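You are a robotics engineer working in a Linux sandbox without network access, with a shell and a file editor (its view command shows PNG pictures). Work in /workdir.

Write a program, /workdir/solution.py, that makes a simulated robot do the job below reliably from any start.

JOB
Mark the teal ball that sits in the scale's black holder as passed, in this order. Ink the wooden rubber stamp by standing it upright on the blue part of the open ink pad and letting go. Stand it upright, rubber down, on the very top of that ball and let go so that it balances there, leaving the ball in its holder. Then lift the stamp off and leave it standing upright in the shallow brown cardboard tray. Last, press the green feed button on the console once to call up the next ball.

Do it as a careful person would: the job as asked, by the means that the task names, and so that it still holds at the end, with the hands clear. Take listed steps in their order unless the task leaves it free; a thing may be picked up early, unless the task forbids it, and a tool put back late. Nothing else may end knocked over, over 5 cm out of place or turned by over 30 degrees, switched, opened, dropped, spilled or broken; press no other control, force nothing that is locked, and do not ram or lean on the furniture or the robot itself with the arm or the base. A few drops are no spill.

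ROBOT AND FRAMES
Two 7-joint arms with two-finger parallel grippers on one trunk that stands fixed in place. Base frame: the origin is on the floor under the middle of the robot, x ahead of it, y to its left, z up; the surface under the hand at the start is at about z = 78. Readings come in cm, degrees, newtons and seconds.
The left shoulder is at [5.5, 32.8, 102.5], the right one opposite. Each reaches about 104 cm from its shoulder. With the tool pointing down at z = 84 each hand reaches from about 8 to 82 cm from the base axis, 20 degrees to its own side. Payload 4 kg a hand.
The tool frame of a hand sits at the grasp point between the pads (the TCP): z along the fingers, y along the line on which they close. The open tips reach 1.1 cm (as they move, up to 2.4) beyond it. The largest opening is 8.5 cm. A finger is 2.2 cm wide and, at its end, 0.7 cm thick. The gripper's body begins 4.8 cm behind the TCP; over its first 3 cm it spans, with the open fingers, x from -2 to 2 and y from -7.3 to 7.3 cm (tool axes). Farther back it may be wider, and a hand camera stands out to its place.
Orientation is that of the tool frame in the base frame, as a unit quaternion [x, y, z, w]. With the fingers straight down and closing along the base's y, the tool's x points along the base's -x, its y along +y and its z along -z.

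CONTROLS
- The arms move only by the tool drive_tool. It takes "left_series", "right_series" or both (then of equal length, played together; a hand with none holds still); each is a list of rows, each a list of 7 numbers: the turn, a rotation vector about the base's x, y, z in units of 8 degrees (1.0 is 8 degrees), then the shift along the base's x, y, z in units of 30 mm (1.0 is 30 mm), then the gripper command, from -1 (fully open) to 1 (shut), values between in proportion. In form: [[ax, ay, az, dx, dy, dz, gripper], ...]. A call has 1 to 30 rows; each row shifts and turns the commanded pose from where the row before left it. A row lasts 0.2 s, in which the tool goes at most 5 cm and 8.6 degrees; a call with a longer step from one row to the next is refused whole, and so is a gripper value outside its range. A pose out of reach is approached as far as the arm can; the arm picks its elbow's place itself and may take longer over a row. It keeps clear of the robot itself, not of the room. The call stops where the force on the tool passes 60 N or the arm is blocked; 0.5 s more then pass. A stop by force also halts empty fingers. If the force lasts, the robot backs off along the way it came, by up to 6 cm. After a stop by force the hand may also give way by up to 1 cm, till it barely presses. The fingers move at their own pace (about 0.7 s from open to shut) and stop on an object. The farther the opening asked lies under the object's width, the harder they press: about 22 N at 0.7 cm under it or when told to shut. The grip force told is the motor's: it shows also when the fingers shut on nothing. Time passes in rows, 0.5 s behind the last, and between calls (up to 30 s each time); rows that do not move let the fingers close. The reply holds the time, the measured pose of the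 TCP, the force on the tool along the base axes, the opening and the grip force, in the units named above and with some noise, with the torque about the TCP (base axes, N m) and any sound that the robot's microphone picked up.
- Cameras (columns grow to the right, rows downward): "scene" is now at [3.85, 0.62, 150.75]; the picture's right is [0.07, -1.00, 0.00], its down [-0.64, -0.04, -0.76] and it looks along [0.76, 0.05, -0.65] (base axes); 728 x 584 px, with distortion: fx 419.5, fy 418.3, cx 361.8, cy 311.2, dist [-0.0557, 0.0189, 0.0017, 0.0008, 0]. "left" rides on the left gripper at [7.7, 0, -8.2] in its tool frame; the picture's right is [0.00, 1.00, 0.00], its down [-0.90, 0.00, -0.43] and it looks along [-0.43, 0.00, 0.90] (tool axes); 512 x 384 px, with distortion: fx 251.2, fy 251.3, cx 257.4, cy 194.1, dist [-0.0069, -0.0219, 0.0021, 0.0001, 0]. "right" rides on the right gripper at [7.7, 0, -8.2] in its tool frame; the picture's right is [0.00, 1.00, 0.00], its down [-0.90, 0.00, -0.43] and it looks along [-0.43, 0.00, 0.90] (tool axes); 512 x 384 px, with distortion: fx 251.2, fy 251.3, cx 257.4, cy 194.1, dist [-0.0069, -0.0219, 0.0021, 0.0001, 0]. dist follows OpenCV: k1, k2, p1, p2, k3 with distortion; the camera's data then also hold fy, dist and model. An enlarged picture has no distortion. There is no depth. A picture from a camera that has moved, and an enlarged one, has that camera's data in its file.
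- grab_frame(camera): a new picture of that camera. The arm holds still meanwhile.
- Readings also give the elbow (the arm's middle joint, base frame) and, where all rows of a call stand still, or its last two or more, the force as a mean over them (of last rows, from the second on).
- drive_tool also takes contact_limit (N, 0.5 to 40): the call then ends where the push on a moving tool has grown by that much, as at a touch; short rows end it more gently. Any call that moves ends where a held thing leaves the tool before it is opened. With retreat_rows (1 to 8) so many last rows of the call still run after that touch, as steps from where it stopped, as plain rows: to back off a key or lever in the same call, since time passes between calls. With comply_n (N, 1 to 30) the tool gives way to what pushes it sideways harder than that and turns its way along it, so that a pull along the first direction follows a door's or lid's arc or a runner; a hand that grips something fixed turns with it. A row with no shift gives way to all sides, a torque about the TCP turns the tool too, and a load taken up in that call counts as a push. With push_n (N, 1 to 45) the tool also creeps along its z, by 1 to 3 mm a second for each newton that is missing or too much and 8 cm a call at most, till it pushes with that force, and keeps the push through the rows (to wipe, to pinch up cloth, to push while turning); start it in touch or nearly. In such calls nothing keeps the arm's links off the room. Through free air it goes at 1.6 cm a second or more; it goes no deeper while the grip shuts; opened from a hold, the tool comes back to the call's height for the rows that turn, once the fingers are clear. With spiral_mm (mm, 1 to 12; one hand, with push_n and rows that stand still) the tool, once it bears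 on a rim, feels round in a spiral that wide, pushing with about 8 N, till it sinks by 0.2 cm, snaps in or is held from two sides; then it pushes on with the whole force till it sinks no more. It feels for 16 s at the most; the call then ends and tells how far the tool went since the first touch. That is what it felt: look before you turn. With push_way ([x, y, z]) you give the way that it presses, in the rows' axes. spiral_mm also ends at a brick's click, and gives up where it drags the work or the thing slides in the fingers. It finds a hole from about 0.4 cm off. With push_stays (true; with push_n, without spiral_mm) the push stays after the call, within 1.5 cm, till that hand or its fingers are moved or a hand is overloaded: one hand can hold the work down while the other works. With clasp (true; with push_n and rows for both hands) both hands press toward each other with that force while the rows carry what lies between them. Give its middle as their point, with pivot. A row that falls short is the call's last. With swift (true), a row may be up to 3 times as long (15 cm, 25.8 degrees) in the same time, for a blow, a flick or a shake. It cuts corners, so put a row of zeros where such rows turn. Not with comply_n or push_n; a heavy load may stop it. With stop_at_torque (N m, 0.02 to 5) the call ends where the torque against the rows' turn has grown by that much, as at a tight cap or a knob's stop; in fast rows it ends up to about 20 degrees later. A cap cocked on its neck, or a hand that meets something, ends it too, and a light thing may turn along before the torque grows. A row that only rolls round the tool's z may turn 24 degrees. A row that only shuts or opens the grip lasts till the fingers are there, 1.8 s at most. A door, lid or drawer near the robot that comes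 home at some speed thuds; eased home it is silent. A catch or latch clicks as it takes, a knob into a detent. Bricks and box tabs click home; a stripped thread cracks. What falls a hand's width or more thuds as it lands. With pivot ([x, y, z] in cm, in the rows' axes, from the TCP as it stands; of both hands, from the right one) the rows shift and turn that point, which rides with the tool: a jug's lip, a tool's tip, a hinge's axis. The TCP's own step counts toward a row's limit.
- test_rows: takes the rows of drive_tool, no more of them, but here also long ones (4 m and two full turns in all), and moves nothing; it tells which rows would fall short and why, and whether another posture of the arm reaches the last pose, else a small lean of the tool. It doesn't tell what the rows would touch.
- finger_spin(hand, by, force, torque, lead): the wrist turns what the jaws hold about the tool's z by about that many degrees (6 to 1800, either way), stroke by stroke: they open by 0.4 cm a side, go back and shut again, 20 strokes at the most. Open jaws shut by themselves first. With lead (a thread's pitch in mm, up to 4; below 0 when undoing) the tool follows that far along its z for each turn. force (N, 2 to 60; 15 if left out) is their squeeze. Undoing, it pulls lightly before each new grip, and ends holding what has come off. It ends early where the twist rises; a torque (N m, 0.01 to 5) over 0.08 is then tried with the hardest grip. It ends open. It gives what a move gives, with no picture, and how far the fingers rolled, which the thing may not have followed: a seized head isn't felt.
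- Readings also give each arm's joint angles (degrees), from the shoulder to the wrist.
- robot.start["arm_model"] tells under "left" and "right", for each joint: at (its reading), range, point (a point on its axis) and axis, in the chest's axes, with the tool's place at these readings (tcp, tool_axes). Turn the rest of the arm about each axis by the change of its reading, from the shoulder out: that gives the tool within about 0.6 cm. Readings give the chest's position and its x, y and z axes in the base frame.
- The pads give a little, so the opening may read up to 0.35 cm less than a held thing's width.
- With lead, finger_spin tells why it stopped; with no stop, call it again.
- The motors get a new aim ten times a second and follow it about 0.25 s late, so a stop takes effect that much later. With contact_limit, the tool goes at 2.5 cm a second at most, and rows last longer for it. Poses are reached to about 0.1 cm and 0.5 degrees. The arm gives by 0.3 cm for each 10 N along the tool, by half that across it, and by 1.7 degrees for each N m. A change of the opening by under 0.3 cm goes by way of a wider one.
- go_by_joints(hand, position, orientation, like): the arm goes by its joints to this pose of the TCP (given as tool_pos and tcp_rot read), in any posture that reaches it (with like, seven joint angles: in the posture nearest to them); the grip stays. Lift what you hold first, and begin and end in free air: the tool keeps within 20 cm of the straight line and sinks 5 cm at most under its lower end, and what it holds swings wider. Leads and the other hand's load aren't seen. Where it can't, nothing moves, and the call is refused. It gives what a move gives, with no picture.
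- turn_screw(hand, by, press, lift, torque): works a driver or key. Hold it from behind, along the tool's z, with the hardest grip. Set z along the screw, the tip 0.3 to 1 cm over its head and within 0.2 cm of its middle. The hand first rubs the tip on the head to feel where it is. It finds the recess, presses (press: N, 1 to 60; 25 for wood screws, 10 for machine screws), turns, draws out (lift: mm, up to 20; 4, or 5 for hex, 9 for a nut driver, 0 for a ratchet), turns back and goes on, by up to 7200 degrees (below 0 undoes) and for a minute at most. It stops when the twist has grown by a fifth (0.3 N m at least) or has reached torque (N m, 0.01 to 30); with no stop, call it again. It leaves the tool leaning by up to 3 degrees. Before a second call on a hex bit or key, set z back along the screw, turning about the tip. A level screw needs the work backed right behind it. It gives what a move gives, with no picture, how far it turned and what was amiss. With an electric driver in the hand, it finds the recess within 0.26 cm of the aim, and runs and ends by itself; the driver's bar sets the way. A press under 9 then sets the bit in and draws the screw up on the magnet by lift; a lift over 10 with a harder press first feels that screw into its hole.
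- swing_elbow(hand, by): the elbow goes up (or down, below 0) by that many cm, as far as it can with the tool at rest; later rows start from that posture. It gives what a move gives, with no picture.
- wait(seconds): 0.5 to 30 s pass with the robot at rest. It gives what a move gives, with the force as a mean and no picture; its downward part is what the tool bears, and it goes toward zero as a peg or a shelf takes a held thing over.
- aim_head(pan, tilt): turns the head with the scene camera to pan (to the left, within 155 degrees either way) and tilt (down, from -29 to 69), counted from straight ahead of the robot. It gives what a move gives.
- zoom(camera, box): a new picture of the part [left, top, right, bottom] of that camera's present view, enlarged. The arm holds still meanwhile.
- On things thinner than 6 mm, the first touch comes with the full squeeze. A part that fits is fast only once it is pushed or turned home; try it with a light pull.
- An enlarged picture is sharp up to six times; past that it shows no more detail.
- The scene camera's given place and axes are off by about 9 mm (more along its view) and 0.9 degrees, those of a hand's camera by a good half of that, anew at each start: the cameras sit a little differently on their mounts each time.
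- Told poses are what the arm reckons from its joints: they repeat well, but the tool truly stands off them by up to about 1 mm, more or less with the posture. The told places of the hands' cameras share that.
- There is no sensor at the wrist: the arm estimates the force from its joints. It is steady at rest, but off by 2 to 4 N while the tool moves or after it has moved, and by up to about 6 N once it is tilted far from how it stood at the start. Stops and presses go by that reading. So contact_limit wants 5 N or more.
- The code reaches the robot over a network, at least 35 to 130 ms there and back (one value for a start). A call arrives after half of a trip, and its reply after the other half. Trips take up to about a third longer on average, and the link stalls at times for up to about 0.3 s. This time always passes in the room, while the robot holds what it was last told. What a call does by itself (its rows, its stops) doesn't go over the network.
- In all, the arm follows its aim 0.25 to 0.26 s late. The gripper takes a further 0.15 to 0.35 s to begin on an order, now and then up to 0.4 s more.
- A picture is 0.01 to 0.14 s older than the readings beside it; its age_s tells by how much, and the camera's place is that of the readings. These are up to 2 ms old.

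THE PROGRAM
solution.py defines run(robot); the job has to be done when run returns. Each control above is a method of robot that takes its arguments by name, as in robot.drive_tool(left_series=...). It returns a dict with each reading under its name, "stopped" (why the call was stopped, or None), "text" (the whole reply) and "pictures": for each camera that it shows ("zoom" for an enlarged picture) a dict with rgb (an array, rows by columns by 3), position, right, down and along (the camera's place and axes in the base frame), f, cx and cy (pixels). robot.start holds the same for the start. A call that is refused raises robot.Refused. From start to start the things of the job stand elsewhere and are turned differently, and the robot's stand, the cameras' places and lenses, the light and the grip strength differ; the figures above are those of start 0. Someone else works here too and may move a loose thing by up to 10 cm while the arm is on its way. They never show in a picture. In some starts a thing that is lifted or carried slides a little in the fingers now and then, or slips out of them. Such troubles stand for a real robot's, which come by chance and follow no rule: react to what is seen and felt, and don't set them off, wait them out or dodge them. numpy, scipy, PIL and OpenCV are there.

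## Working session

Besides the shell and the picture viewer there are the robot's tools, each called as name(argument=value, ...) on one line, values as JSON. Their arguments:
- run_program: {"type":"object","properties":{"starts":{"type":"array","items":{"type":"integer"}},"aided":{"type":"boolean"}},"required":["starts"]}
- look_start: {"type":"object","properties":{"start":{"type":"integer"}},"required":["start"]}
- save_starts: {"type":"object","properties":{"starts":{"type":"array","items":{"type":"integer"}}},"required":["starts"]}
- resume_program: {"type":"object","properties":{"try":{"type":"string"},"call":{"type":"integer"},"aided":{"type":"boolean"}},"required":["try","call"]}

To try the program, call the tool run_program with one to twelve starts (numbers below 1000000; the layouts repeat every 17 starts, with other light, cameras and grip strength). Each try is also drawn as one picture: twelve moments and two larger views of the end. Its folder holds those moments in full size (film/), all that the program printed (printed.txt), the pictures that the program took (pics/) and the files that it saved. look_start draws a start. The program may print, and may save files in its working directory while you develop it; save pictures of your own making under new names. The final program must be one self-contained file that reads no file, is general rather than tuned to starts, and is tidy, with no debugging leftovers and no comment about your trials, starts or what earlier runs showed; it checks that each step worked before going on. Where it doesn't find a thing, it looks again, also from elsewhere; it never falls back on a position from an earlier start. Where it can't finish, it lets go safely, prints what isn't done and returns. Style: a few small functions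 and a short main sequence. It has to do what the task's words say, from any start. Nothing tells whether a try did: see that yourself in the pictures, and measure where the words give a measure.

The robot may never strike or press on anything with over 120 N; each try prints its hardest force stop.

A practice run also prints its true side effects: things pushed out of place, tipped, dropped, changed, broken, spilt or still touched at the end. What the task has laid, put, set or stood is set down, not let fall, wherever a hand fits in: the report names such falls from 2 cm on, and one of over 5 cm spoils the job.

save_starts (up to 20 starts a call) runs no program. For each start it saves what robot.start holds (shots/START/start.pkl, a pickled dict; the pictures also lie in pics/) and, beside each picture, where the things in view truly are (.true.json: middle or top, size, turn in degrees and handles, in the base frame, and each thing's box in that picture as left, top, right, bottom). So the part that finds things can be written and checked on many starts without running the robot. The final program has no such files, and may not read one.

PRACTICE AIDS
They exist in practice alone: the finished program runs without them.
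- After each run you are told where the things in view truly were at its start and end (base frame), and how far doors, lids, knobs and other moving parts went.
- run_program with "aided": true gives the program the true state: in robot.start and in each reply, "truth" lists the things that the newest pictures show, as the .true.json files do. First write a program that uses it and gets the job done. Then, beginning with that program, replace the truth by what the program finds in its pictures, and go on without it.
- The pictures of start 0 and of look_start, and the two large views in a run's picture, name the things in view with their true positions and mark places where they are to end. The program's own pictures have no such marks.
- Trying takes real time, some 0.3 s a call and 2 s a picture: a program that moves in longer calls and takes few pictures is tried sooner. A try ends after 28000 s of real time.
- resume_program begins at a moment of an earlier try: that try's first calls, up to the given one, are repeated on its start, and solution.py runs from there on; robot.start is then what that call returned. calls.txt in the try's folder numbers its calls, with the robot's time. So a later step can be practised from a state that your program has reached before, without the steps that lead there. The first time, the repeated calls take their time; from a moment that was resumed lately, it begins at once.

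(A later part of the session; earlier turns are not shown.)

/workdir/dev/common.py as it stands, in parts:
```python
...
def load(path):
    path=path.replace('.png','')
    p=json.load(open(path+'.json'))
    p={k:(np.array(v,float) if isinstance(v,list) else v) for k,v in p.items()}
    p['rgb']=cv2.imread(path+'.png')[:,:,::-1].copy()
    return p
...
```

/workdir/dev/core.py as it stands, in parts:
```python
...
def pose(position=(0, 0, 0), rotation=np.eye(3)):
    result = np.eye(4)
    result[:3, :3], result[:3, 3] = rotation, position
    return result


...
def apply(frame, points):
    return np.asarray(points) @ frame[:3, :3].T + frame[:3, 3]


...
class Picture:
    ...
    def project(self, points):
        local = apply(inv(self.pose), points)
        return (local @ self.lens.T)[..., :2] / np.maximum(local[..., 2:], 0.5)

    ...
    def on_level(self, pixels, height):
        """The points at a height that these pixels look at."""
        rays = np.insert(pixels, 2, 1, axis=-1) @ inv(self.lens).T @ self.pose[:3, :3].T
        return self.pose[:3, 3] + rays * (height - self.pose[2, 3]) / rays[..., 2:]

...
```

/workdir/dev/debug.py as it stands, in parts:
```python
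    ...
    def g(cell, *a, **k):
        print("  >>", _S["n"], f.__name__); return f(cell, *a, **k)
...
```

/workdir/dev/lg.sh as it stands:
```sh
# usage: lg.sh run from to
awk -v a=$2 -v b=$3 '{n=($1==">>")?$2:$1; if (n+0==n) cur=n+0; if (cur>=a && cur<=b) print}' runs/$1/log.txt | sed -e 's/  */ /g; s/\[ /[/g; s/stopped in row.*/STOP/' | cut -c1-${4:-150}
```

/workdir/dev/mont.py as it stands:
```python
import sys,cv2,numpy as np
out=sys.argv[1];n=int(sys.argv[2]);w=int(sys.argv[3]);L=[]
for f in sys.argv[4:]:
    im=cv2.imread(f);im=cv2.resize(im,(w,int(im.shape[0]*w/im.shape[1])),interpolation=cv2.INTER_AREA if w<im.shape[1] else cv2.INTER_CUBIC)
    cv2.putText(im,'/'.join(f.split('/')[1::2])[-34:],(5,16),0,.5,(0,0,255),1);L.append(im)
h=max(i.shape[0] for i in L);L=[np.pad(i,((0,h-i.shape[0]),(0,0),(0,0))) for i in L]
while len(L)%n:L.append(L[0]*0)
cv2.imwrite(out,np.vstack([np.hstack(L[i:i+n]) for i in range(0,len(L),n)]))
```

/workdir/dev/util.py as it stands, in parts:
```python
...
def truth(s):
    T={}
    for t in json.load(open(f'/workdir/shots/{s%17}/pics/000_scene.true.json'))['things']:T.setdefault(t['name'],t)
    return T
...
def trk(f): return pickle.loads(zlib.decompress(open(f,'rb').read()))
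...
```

```bash
cd /workdir; for s in 1 3 6 15; do echo "== $s"; grep -E "^move" runs/012_start$s/log.txt | awk '!/cannot take/' | cut -c1-110 | head -24; done
```

```text
== 1
move 1 slide [ 0.01 -0.14 -0.02] tilt 1 7 yaw -43.0 -40.0 w 2.99
move 3 slide [ 0.05 -0.2   0.  ] tilt 2 7 yaw -14.0 -11.0 w 2.99
move 3 the stamp slipped out of the fingers
move 5 slide [ 0.06 -0.26  0.  ] tilt 1 6 yaw 90.0 93.0 w 3.03
move 5 the stamp slipped out of the fingers
move 6 the stamp slipped out of the fingers
move 7 the stamp slipped out of the fingers
== 3
move 1 slide [ 0.14 -0.14 -0.11] tilt 1 8 yaw 73.0 74.0 w 3.0
move 3 slide [-0.19 -0.51 -0.36] tilt 1 9 yaw 73.0 73.0 w 3.0
move 4 the stamp slipped out of the fingers
move 11 the stamp slipped out of the fingers
move 12 go_by_joints was refused: it found no way there; nothing moved
move 17 slide [-0.07 -0.04 -0.02] tilt 4 10 yaw 43.0 47.0 w 3.0
move 19 slide [-0.14 -0.04  0.1 ] tilt 3 10 yaw 43.0 46.0 w 2.96
move 21 slide [-0.03 -0.04 -0.02] tilt 4 11 yaw 43.0 46.0 w 2.96
move 23 the stamp slipped out of the fingers
move 24 the arm cannot get there
== 6
move 1 slide [ 0.12 -0.2   0.08] tilt 0 7 yaw 150.0 152.0 w 2.99
move 3 slide [ 0.04 -0.17 -0.02] tilt 1 8 yaw 166.0 168.0 w 2.99
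move 5 slide [ 0.03 -0.28 -0.  ] tilt 1 7 yaw 166.0 166.0 w 2.99
move 6 the stamp slipped out of the fingers
move 7 the arm cannot get there
== 15
move 3 slide [-0.05 -0.01  0.7 ] tilt 3 3 yaw 119.0 118.0 w 2.99
move 4 the stamp slipped out of the fingers
move 13 the stamp slipped out of the fingers
move 14 the stamp slipped out of the fingers
move 19 slide [-0.05 -0.    0.73] tilt 4 4 yaw 75.0 73.0 w 2.99
move 24 slide [-0.01  0.05  0.6 ] tilt 4 4 yaw 90.0 88.0 w 2.99
move 27 slide [-0.07  0.05  0.33] tilt 4 3 yaw 74.0 74.0 w 3.04
move 33 slide [ 0.04 -0.03  0.77] tilt 4 4 yaw 89.0 87.0 w 3.08
move 37 the stamp slipped out of the fingers
move 39 slide [-0.03  0.01  0.45] tilt 1 1 yaw 165.0 163.0 w 3.04
move 43 slide [-0.01  0.01  0.66] tilt 0 1 yaw -180.0 179.0 w 3.08
move 50 the stamp slipped out of the fingers
move 51 the stamp slipped out of the fingers
move 54 slide [-0.1   0.08  0.55] tilt 4 4 yaw 74.0 74.0 w 3.08
move 55 slide [-0.12  0.05  0.52] tilt 6 7 yaw 59.0 56.0 w 2.99
move 58 slide [-0.1   0.04  0.37] tilt 5 5 yaw 59.0 57.0 w 3.04
move 66 slide [-0.05  0.11  0.31] tilt 5 6 yaw 45.0 43.0 w 3.04
move 66 the stamp slipped out of the fingers
```

```bash
cd /workdir; sh dev/lg.sh 012_start6 118 160 170; grep -E "stopped" runs/012_start6/log.txt | grep -v "as much as was asked" | cut -c1-400
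```

```text
118 drive 189.0 [49.29 -29.22 86.9 ] [41 33 34 107 0 44 -84] gap 0.0@9 F [-1.8, 3.2, -5.1] w 2.99 STOP
move 5 slide [0.03 -0.28 -0. ] tilt 1 7 yaw 166.0 166.0 w 2.99
 120 held stamp OK 0.88 at [49.37 -29.8 81.76] d [-0.02 -0.04 0.01] tilt 7.3 err [-0.04 0.06 -0.07] yaw -14/166.0 tilt 7 cpu 0.1
 >> 120 free_hand
121 go_by 190.9 [50.15 -21.82 91.31] [45 27 30 103 1 48 -80] gap 4.2@1 F [-1.2, -1.4, -0.5] w 2.99 like 1 
122 go_by 191.9 [49.57 -19.28 93.5 ] [46 25 30 101 -1 52 -76] gap 4.3@1 F [-0.6, -1.3, -0.7] w 2.99 like 0 
123 go_by 192.9 [48.56 -21.22 93.18] [43 25 30 100 -3 55 -74] gap 4.1@1 F [0.1, -0.8, -0.1] w 2.99 like 0 
 >> 123 set_down
124 drive 198.3 [48.98 -21.94 83.75] [39 34 26 107 -7 40 -71] gap 5.4@11 F [-0.9, -0.9, -1.9] w 2.99 10 
125 drive 201.7 [48.99 -21.92 82.71] [39 35 26 108 -7 38 -71] gap 4.9@0 F [-1.5, -0.2, 0.7] w 3.04 5 STOP
126 drive 203.2 [48.99 -21.92 82.71] [39 35 26 108 -7 38 -71] gap 4.9@0 F [-0.8, -0.8, 0.1] w 5.41 
127 drive 204.8 [48.51 -21.16 92.72] [43 26 29 101 -3 54 -74] gap 4.3@1 F [-0.8, -0.5, -1.6] w 5.41 
128 wait 206.9 [48.56 -21.16 92.68] [43 26 29 101 -3 54 -74] gap 4.2@1 F [-1.1, -1.6, -1.5] w 5.41 
 >> 128 pick_up
 128 grip heading -75 pitch 80 x_z 0.17 in stamp [0. 0. 5.2] 5.4 cpu 0.3
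129 go_by 208.7 [48.62 -21.05 92.72] [43 28 30 98 -4 58 -88] gap 4.6@1 F [-0.9, -0.8, -0.4] w 5.41 like 0 
 130 track stamp OK 0.95 at [48.97 -21.84 78.02] d [0.09 0.04 0.48] tilt 0.5 err [0.06 0.03 0.02] yaw 1/-178.0 tilt 0 cpu 0.1
131 drive 211.8 [48.88 -21.51 87.15] [41 32 29 102 -7 49 -86] gap 5.9@11 F [-1.1, -2.9, -0.4] w 5.41 15 
 132 track stamp OK 0.95 at [48.97 -21.8 78.03] d [-0. 0.04 0.01] tilt 0.7 err [0.05 0.06 0.03] yaw 1/-178.0 tilt 0 cpu 0.1
133 drive 214.1 [48.98 -21.9 83.22] [39 36 27 105 -8 43 -85] gap 5.5@0 F [-1.5, -0.8, -1.2] w 5.41 15 
134 drive 215.7 [48.98 -21.88 83.23] [39 36 27 105 -8 43 -85] gap 5.5@0 F [-1.3, -1.1, -1.1] w 2.99 
135 drive 216.9 [48.97 -21.92 88.28] [41 31 29 102 -6 51 -86] gap 5.7@1 F [-1.5, -2.8, -3.0] w 2.99 
 136 held stamp OK 0.95 at [48.98 -21.85 83.25] d [0.01 -0.01 0.17] tilt 1.1 err [-0.01 -0.02 0.15] yaw 2/-178.0 tilt 0 cpu 0.1
137 go_by 218.4 [48.43 -21.1 93.02] [44 26 30 101 -2 55 -77] gap 4.4@1 F [-1.1, -1.3, -2.3] w 2.99 like 0 
138 drive 219.6 [48.85 -21.96 87.42] [41 30 28 105 -4 46 -75] gap 5.7@11 F [-1.3, -0.2, -2.0] w 2.99 
140 drive 221.6 [48.83 -12.12 87.61] [50 35 27 96 -6 52 -86] gap 5.7@11 F [-1.5, 0.1, -1.1] w 0.0 STOP
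move 6 the stamp slipped out of the fingers
 >> 140 free_hand
141 drive 223.2 [48.83 -12.13 87.61] [50 35 27 96 -6 52 -86] gap 5.7@11 F [-0.9, 0.0, -0.2] w 2.0 
142 drive 224.8 [48.83 -12.13 87.61] [50 35 27 96 -6 52 -86] gap 5.7@11 F [-1.2, -0.2, -0.7] w 5.41 
 143 detect stamp OK 0.67 at [49.16 -21.88 79.2 ] d tilt 91.0 err [-0.06 -0.25 -0.36] yaw 15/-164.0 tilt 89 cpu 0.3
144 go_by 227.4 [42.92 -14.15 107.91] [70 15 32 90 18 77 -93] gap 6.8@5 F [-1.5, -0.2, -3.0] w 5.41 like 2 
 145 detect stamp OK 0.94 at [49.32 -21.77 79.27] d tilt 91.6 err [0.13 -0.13 -0.34] yaw 16/-164.0 tilt 89 cpu 0.5
 >> 145 pick_up
 145 grip heading -74 pitch 47 x_z 0.69 in stamp [0. 1.11 5.19] 5.4 cpu 0.1
146 go_by 229.9 [46.82 -17.6 102.19] [63 24 31 92 20 72 -102] gap 4.2@5 F [-1.2, -0.4, -2.1] w 5.41 like 0 
147 go_by 231.2 [49. -20.74 96.07] [59 33 31 95 22 66 -112] gap 5.5@5 F [-1.2, -1.1, -1.4] w 5.41 like 0 
148 go_by 232.4 [49.68 -23.18 89.89] [58 42 31 98 25 61 -121] gap 6.6@11 F [-1.6, 0.4, -2.2] w 5.41 like 1 
 149 track stamp OK 0.93 at [49.31 -21.73 79.42] d [0.03 -0.01 -0.28] tilt 92.0 err [0.11 -0.09 -0.22] yaw 16/-164.0 tilt 89 cpu 0.1
150 drive 235.6 [50.36 -25.38 84.43] [56 47 31 101 25 51 -123] gap 6.3@10 F [1.5, -1.7, -2.8] w 5.41 15 
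 151 track stamp OK 0.95 at [49.29 -21.7 79.21] d [-0.02 0.05 -0.54] tilt 89.4 err [0.09 -0.06 -0.25] yaw 16/-164.0 tilt 89 cpu 0.1
152 drive 238.0 [50.69 -26.72 80.62] [54 52 31 102 25 46 -125] gap 2.5@0 F [-0.2, -1.6, -1.0] w 5.41 15 
153 drive 239.6 [50.69 -26.7 80.66] [54 52 31 102 25 46 -125] gap 2.6@0 F [0.7, -0.7, -1.0] w 2.96 
154 drive 240.8 [50.72 -26.66 85.65] [55 46 32 102 25 51 -122] gap 6.0@10 F [-1.0, 0.5, -1.7] w 2.96 
 155 held stamp OK 0.89 at [49.28 -21.64 84.21] d [-0.06 0.07 -0.23] tilt 89.5 err [0.08 -0.1 -0.26] yaw 16/-164.0 tilt 89 cpu 0.1
 >> 155 free_hand
move 7 the arm cannot get there
 >> 155 free_hand
 >> 155 pick_up
 155 grip heading -74 pitch 44 x_z 0.71 in stamp [0. 1.12 5.18] 5.4 cpu 0.1
156 go_by 242.4 [49.63 -22.96 89.87] [59 43 31 97 26 62 -123] gap 6.8@11 F [-1.8, -1.5, -2.6] w 2.96 like 0 
70 drive 119.7 [ 48.89 -29.11  86.93] [ 40  32  32 107   0  44 -84] gap 0.0@9 F [-1.3, 4.7, -3.8] w 2.99  stopped in row 4 (right hand): the force on the tool passed its limit at 81 N (the readings are from after the stop); the commanded pose is now the measured one 
118 drive 189.0 [ 49.29 -29.22  86.9 ] [ 41  33  34 107   0  44 -84] gap 0.0@9 F [-1.8, 3.2, -5.1] w 2.99  stopped in row 8 (right hand): the force on the tool passed its limit at 74 N (the readings are from after the stop); the commanded pose is now the measured one 
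140 drive 221.6 [ 48.83 -12.12  87.61] [ 50  35  27  96  -6  52 -86] gap 5.7@11 F [-1.5, 0.1, -1.1] w 0.0  stopped in row 5 (right hand): the held thing left the tool; the commanded pose is now the measured one 
```

```bash
cd /workdir; cat > dev/falls.py <<'EOF'
import re,glob,sys,numpy as np
from util import *
for f in sorted(sum([glob.glob(f'/workdir/runs/{a}/log.txt') for a in sys.argv[1:]],[])):
    run=f[:-8];L=[]
    for l in open(f):
        m=re.match(r'(\d+) (\w+) ([\d.]+) \[([^\]]+)\].* w ([\d.]+)',l)
        if m:L.append((int(m[1]),np.array(m[4].split(),float)))
        if 'slipped' in l:
            n=L[-1][0];g=[x for x in sorted(glob.glob(run+'/trk_*')) if int(x.split('_')[-2])>n]
            for x in g[:8]:
                d=trk(x)
                if d['found'] is not None and d['thing']=='stamp':break
            t=d['truth']['rubber stamp'];b=np.r_[d['ball'][:2],78]
            print(run[14:],n,'from',(L[-2][1]-b).round(),'to',(L[-1][1]-b).round(),'-> lands',(t['centre']-b).round(1),'tilt',t['tilt'])
EOF
cd dev; python3 falls.py '011*' '012*'; cd ..; grep -n "cannot take" runs/012_start1/log.txt | head -1; python3 dev/mont.py dev/a.png 3 512 $(ls runs/012_start1/dbg_* | tail -4 | head -3)
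```

```text
011_start1 67 from [-25.  22.   7.] to [-26.  22.  12.] -> lands [-25.6  22.1   5.1] tilt 0
011_start1 120 from [-19.   5.  56.] to [-22.  14.  42.] -> lands [-52.1 -11.6 -76.5] tilt 89
011_start15 62 from [-18.   9.  12.] to [-18.   9.  27.] -> lands [-17.3  -4.5   1.5] tilt 89
011_start6 43 from [-24.  19.  17.] to [-24.  18.   9.] -> lands [-18.   21.1   2.4] tilt 100
012_start1 98 from [-18.   0.   5.] to [-18.   0.  10.] -> lands [-18.    0.4   3.7] tilt 0
012_start1 137 from [-19.  -1.  10.] to [-24.   6.  12.] -> lands [-27.8  12.5   2.5] tilt 102
012_start1 158 from [-26.   4.  12.] to [-25.   4.  12.] -> lands [-25.9  11.8   1.7] tilt 85
012_start1 187 from [-24.   5.  16.] to [-22.   3.  11.] -> lands [-10.2   6.2   1.5] tilt 89
012_start15 75 from [-27.  24.  10.] to [-27.  34.  10.] -> lands [-22.1  28.6   1.5] tilt 89
012_start15 128 from [-27.  34.  10.] to [-27.  17.  10.] -> lands [-19.4  25.9   1.5] tilt 89
012_start15 145 from [-20.  26.   8.] to [-20.  26.   8.] -> lands [-22.6  25.9   1.5] tilt 89
012_start15 298 from [-27.  34.  10.] to [-27.  20.  10.] -> lands [-25.1  21.9   2.3] tilt 107
012_start15 397 from [-27.  14.  10.] to [-27.  34.  10.] -> lands [-27.2  32.7   1.5] tilt 89
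012_start15 435 from [-28.  24.   5.] to [-28.  24.  10.] -> lands [-27.4  24.2   3.7] tilt 0
012_start15 550 from [-27.  23.  10.] to [-27.  23.  10.] -> lands [-28.5  22.2   3.7] tilt 0
012_start3 94 from [-27.   0.  10.] to [-27.   2.  10.] -> lands [-26.9  -0.1   3.7] tilt 0
012_start3 121 from [-27.   8.  10.] to [-27.  -7.  10.] -> lands [-21.9  -0.6   1.5] tilt 89
012_start3 273 from [-27.  10.  10.] to [-27.  -7.   9.] -> lands [-23.9  -3.7   1.5] tilt 89
012_start6 140 from [-21.   0.   9.] to [-21.  10.  10.] -> lands [-19.7  -3.2   1.5] tilt 89
229:move 8 the stamp lies where the hand cannot take it
```

View /workdir/dev/a.png

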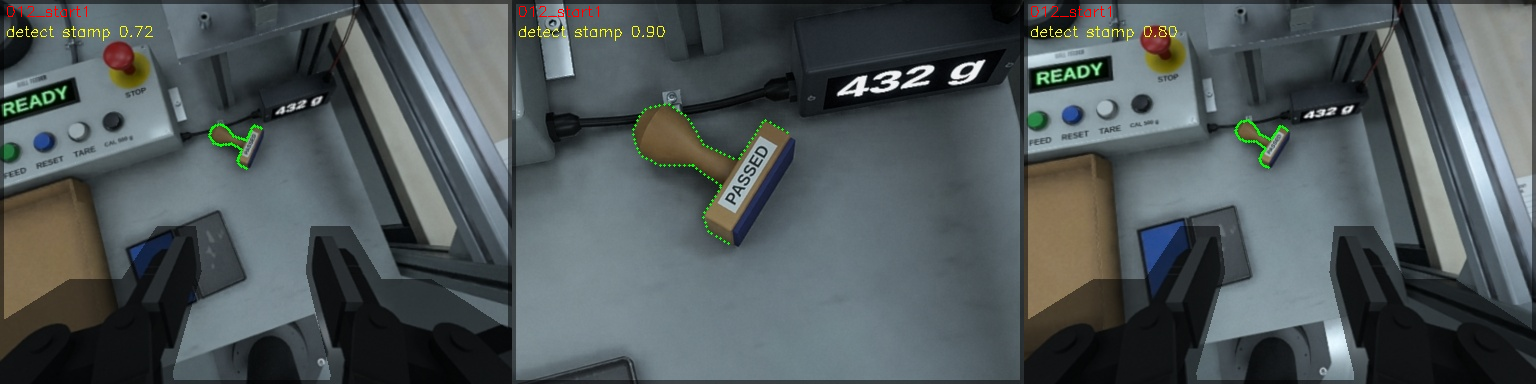

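```bash
cd /workdir/dev; cat > t_box.py <<'EOF'
from util import *
import itertools
def wire(im,p,lo,hi,k,col=(0,255,255)):
    c=np.array(list(itertools.product(*zip(lo,hi))),float)
    for i,j in itertools.combinations(range(8),2):
        if (c[i]!=c[j]).sum()==1:
            P=c[i]+np.linspace(0,1,60)[:,None]*(c[j]-c[i]);L=C.apply(np.linalg.inv(p.pose),P)
            for q in p.project(P[L[:,2]>3])*k+(k-1)/2:
                if 0<q[0]<im.shape[1] and 0<q[1]<im.shape[0]:cv2.circle(im,tuple(np.round(q).astype(int).tolist()),1,col,-1)
def views(pat,target,n=40):
    out=[]
    for f in glob.glob(pat):
        d=json.load(open(f[:-4]+'.json'));s=int(f.split('start')[1].split('/')[0]);b=np.r_[truth(s)['soccer ball']['centre'][:2],78]
        v=b+target-d['position'];z=v@d['along'];x=v@d['right']/z*d['f'];y=v@d['down']/z*d['f']
        if z>5 and abs(x)<190 and -150<y<50:out.append((f,np.round(np.array(d['position'])-b),round(d['f']/z,1)))
    return out
if __name__=='__main__':
    V=views('/workdir/runs/0*/pics/*_right.png',np.array([-5,0,12.]))
    V.sort(key=lambda v:v[1][2])
    seen=[]
    for v in V:
        if all(np.linalg.norm(v[1]-s)>9 for s in seen):seen.append(v[1]);print(v[0][14:],v[1],v[2])
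EOF
python3 t_box.py
```

```text
009_start3/pics/101_right.png [-39.  22.  21.] 6.7
012_start1/pics/224_right.png [-25.   6.  21.] 13.1
007_start0/pics/080_right.png [-29.  24.  21.] 8.8
008_start9/pics/065_right.png [-18.   5.  28.] 13.1
003_start0/pics/042_right.png [-30.  22.  34.] 7.4
011_start3/pics/259_right.png [-27.  12.  36.] 8.4
011_start1/pics/342_right.png [-20.   5.  39.] 9.2
012_start1/pics/315_right.png [-19.  15.  39.] 8.4
011_start15/pics/027_right.png [-19.  -2.  58.] 5.6
008_start9/pics/011_right.png [-27.   3.  64.] 4.6
003_start0/pics/014_right.png [-13.  10.  65.] 4.7
```

```bash
cd /workdir/dev; cat > t_box2.py <<'EOF'
from t_box import *
def draw(files,boxes,k=1.5):
    out=[]
    for f in files:
        p=pic('/workdir/runs/'+f);s=int(f.split('start')[1].split('/')[0]);b=np.r_[truth(s)['soccer ball']['centre'][:2],78]
        im=cv2.resize((255*(p.rgb[:,:,::-1]/255.)**.7).astype(np.uint8),None,fx=k,fy=k,interpolation=cv2.INTER_CUBIC)
        for (lo,hi),col in zip(boxes,itertools.cycle([(0,255,255),(0,0,255),(255,0,255),(0,255,0),(255,128,0)])):wire(im,p,b+lo,b+hi,k,col)
        out.append(im)
    cv2.imwrite('a.png',np.vstack([np.hstack(out[i:i+2]) for i in range(0,len(out),2)]))
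F=['009_start3/pics/101_right.png','012_start1/pics/224_right.png','008_start9/pics/065_right.png','011_start3/pics/259_right.png']
if __name__=='__main__':draw(F,[((-7.7,-11,0),(10,10,19)),((-7.9,12.5,0),(6,47,6))])
EOF
python3 t_box2.py
```

```text
(no output)
```

View /workdir/dev/a.png

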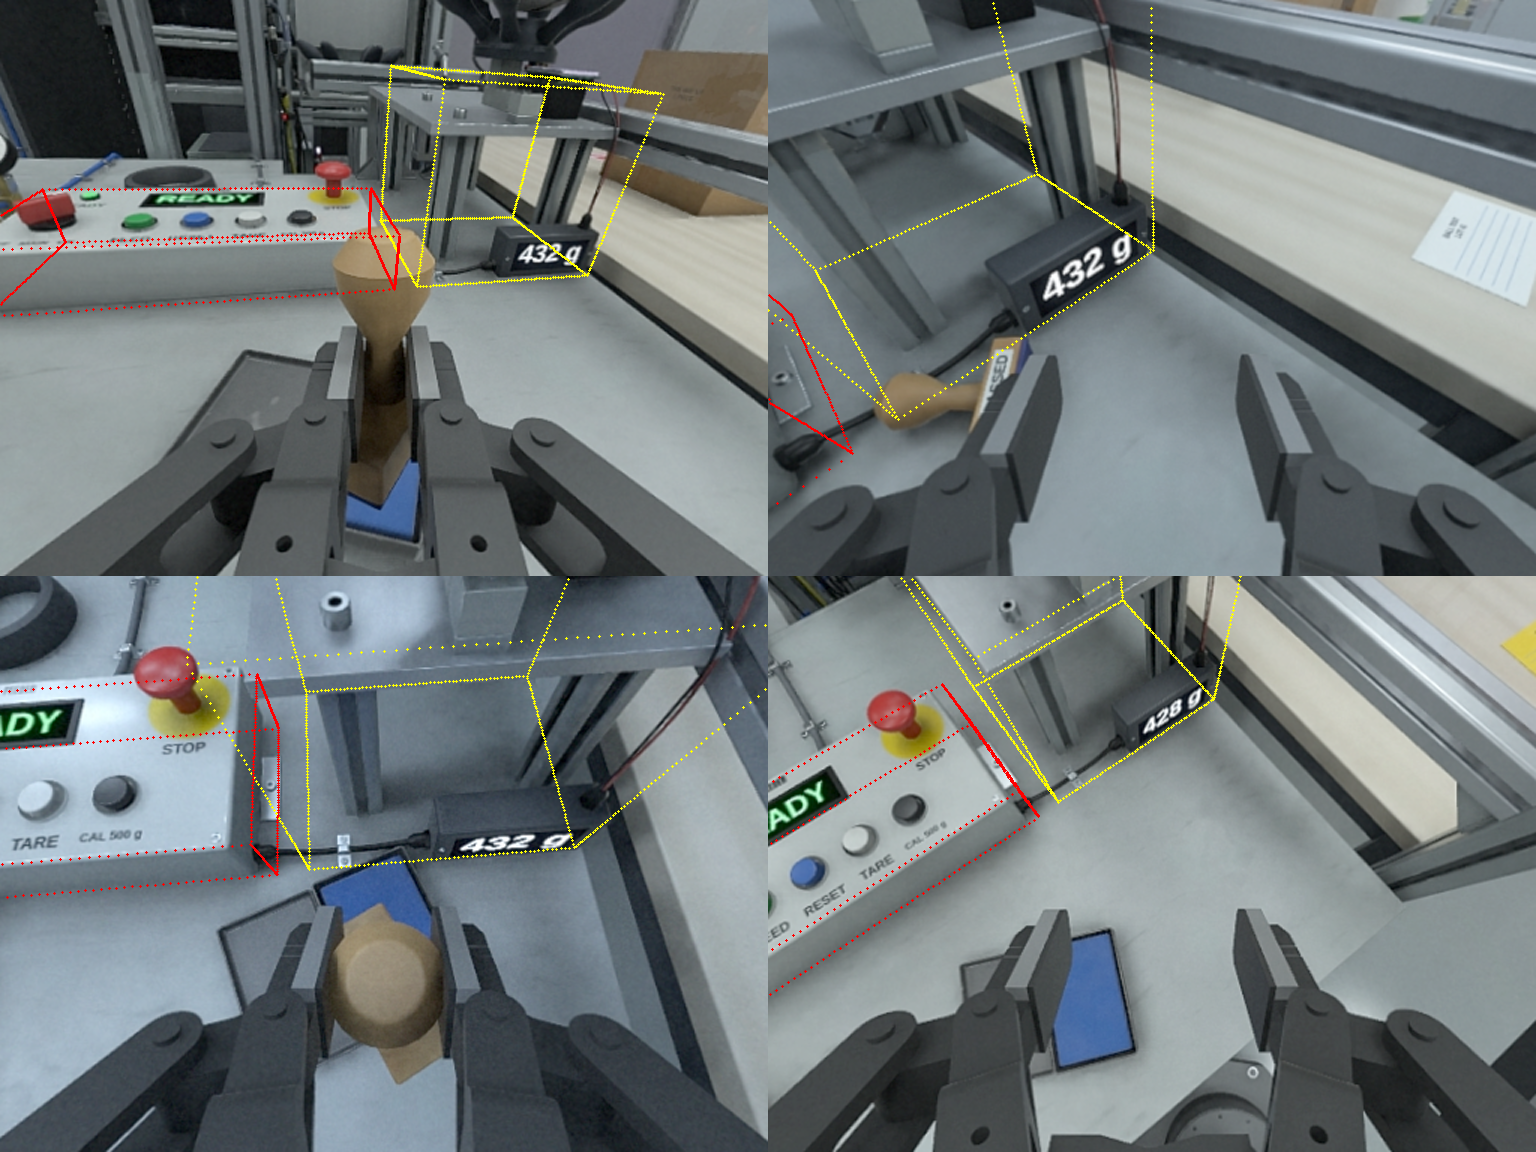

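```bash
cd /workdir/dev; cat > t_tri.py <<'EOF'
from t_box2 import *
P=[pic('/workdir/runs/'+f) for f in F];B=[np.r_[truth(int(f.split('start')[1].split('/')[0]))['soccer ball']['centre'][:2],78] for f in F]
def tri(obs):
    A=np.zeros((3,3));b=np.zeros(3);R=[]
    for i,(u,v) in obs.items():
        p=P[i];d=p.pose[:3,:3]@np.linalg.inv(p.lens)@[(u-.25)/1.5,(v-.25)/1.5,1];d/=np.linalg.norm(d);o=p.pose[:3,3]-B[i];M=np.eye(3)-np.outer(d,d);A+=M;b+=M@o;R.append((M,o))
    x=np.linalg.solve(A,b);return x.round(1),np.round([np.linalg.norm(M@(x-o)) for M,o in R],1)
for n,o in dict(plateFL={0:(437,125),2:(243,107),3:(217,96)},plateFR={0:(616,124),1:(339,24),2:(735,67)},disp={0:(508,240),1:(242,290),2:(432,249),3:(360,149)},console={2:(224,269),3:(245,219)},estop={0:(333,164),2:(166,84),3:(122,128)},bolt={0:(460,110),2:(335,22),3:(240,28)}).items():print(n,*tri(o))
for i,uv in ((2,(347,242)),(2,(383,239)),(3,(282,179)),(1,(140,348)),(1,(178,328))):print('foot',P[i].on_level((np.array(uv)-.25)/1.5,78)-B[i])
EOF
python3 t_tri.py; python3 - <<'EOF'
import sys;sys.path.insert(0,'/workdir/dev')
from t_box2 import *
draw(['009_start3/pics/101_right.png','008_start9/pics/065_right.png','011_start15/pics/027_right.png','012_start1/pics/315_right.png'],[((-7.4,-10.5,0),(-3.5,1.8,4)),((-4.3,-10,13),(20,10,14.5)),((-3,-9,0),(20,8.5,13)),((-7.7,14.2,0),(6,47,5.4)),((-9,-9,22),(9,9,28))])
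EOF
```

```text
plateFL [-5.2  9.4 15.5] [0.3 0.3 0.1]
plateFR [ -4.9 -10.4  15.9] [0.4 0.2 0.6]
disp [-7.5  0.8  4.8] [0.2 0.6 0.4 0.4]
console [-9.1 13.1  8.1] [0.3 0.3]
estop [ 3.7 17.1  9.3] [0.3 0.2 0.4]
bolt [-1.6  5.6 16.2] [0.1 0.3 0.3]
foot [-3.52  6.82  0.  ]
foot [-3.51  3.86  0.  ]
foot [-2.62  7.67  0.  ]
foot [-3.03  7.63  0.  ]
foot [-3.21  5.07  0.  ]
```

View /workdir/dev/a.png

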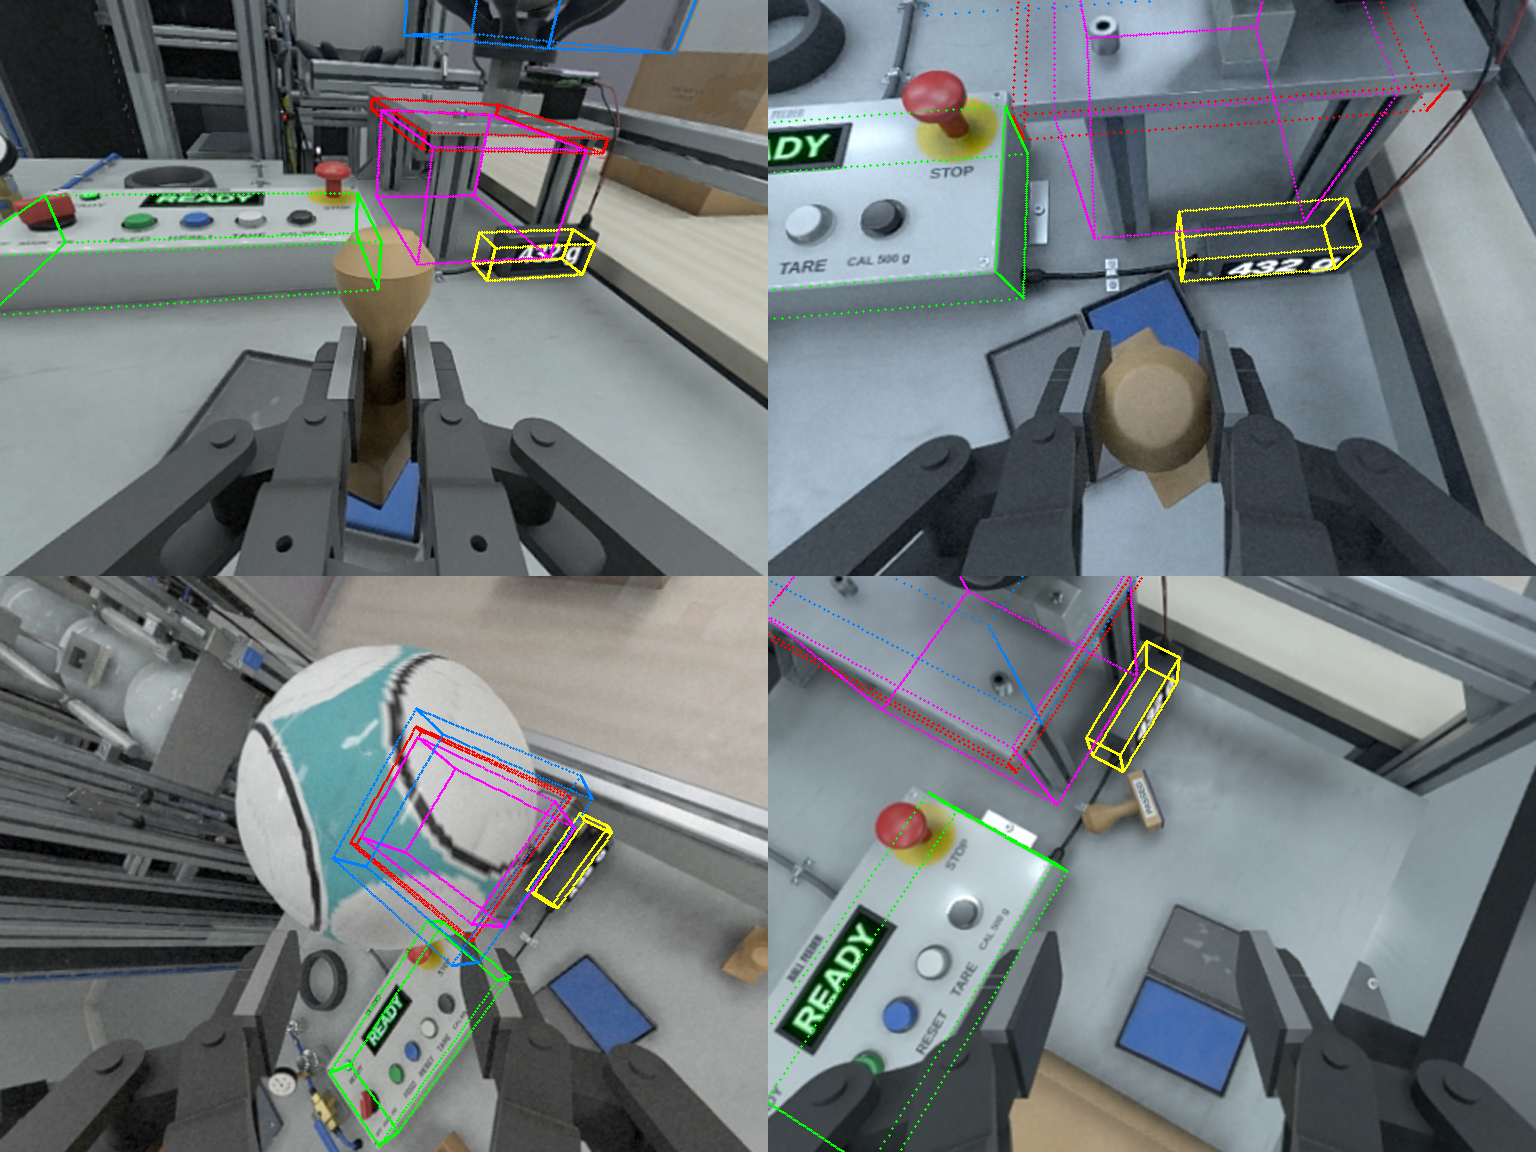

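```bash
cd /workdir; python3 - <<'EOF'
import re,glob,collections
import numpy as np
S=collections.defaultdict(lambda:np.zeros(4))
for f in sorted(glob.glob('runs/0*/log.txt')):
    if f.split('/')[1].endswith(('start0','start9')):continue
    L=[]
    for l in open(f):
        m=re.match(r'(\d+) (\w+) ([\d.]+) \[([^\]]+)\].* w ([\d.]+)',l)
        if m:L.append((int(m[1]),float(m[3]),np.array(m[4].split(),float),float(m[5])))
    held=lambda x:1.2<x[3]<3.2 and abs(x[3]-2.0)>.1
    for a,b in zip(L,L[1:]):
        if held(a) and b[3]<3.2:
            d=np.linalg.norm(b[2]-a[2]);t=b[1]-a[1];v=d/t
            k=('knob' if a[3]>2 else 'neck','slow' if v<2.5 else 'mid' if v<6 else 'fast')
            S[k]+=(1,t,d,b[3]<.5)
for k in sorted(S):print(k,'calls %d time %.0f dist %.0f lost %d'%tuple(S[k]))
EOF
```

```text
('knob', 'fast') calls 118 time 259 dist 2017 lost 10
('knob', 'mid') calls 199 time 296 dist 1286 lost 7
('knob', 'slow') calls 113 time 361 dist 416 lost 4
('neck', 'fast') calls 23 time 46 dist 356 lost 1
('neck', 'mid') calls 124 time 254 dist 1014 lost 1
('neck', 'slow') calls 69 time 218 dist 272 lost 2<stdin>:13: RuntimeWarning: invalid value encountered in scalar divide
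```

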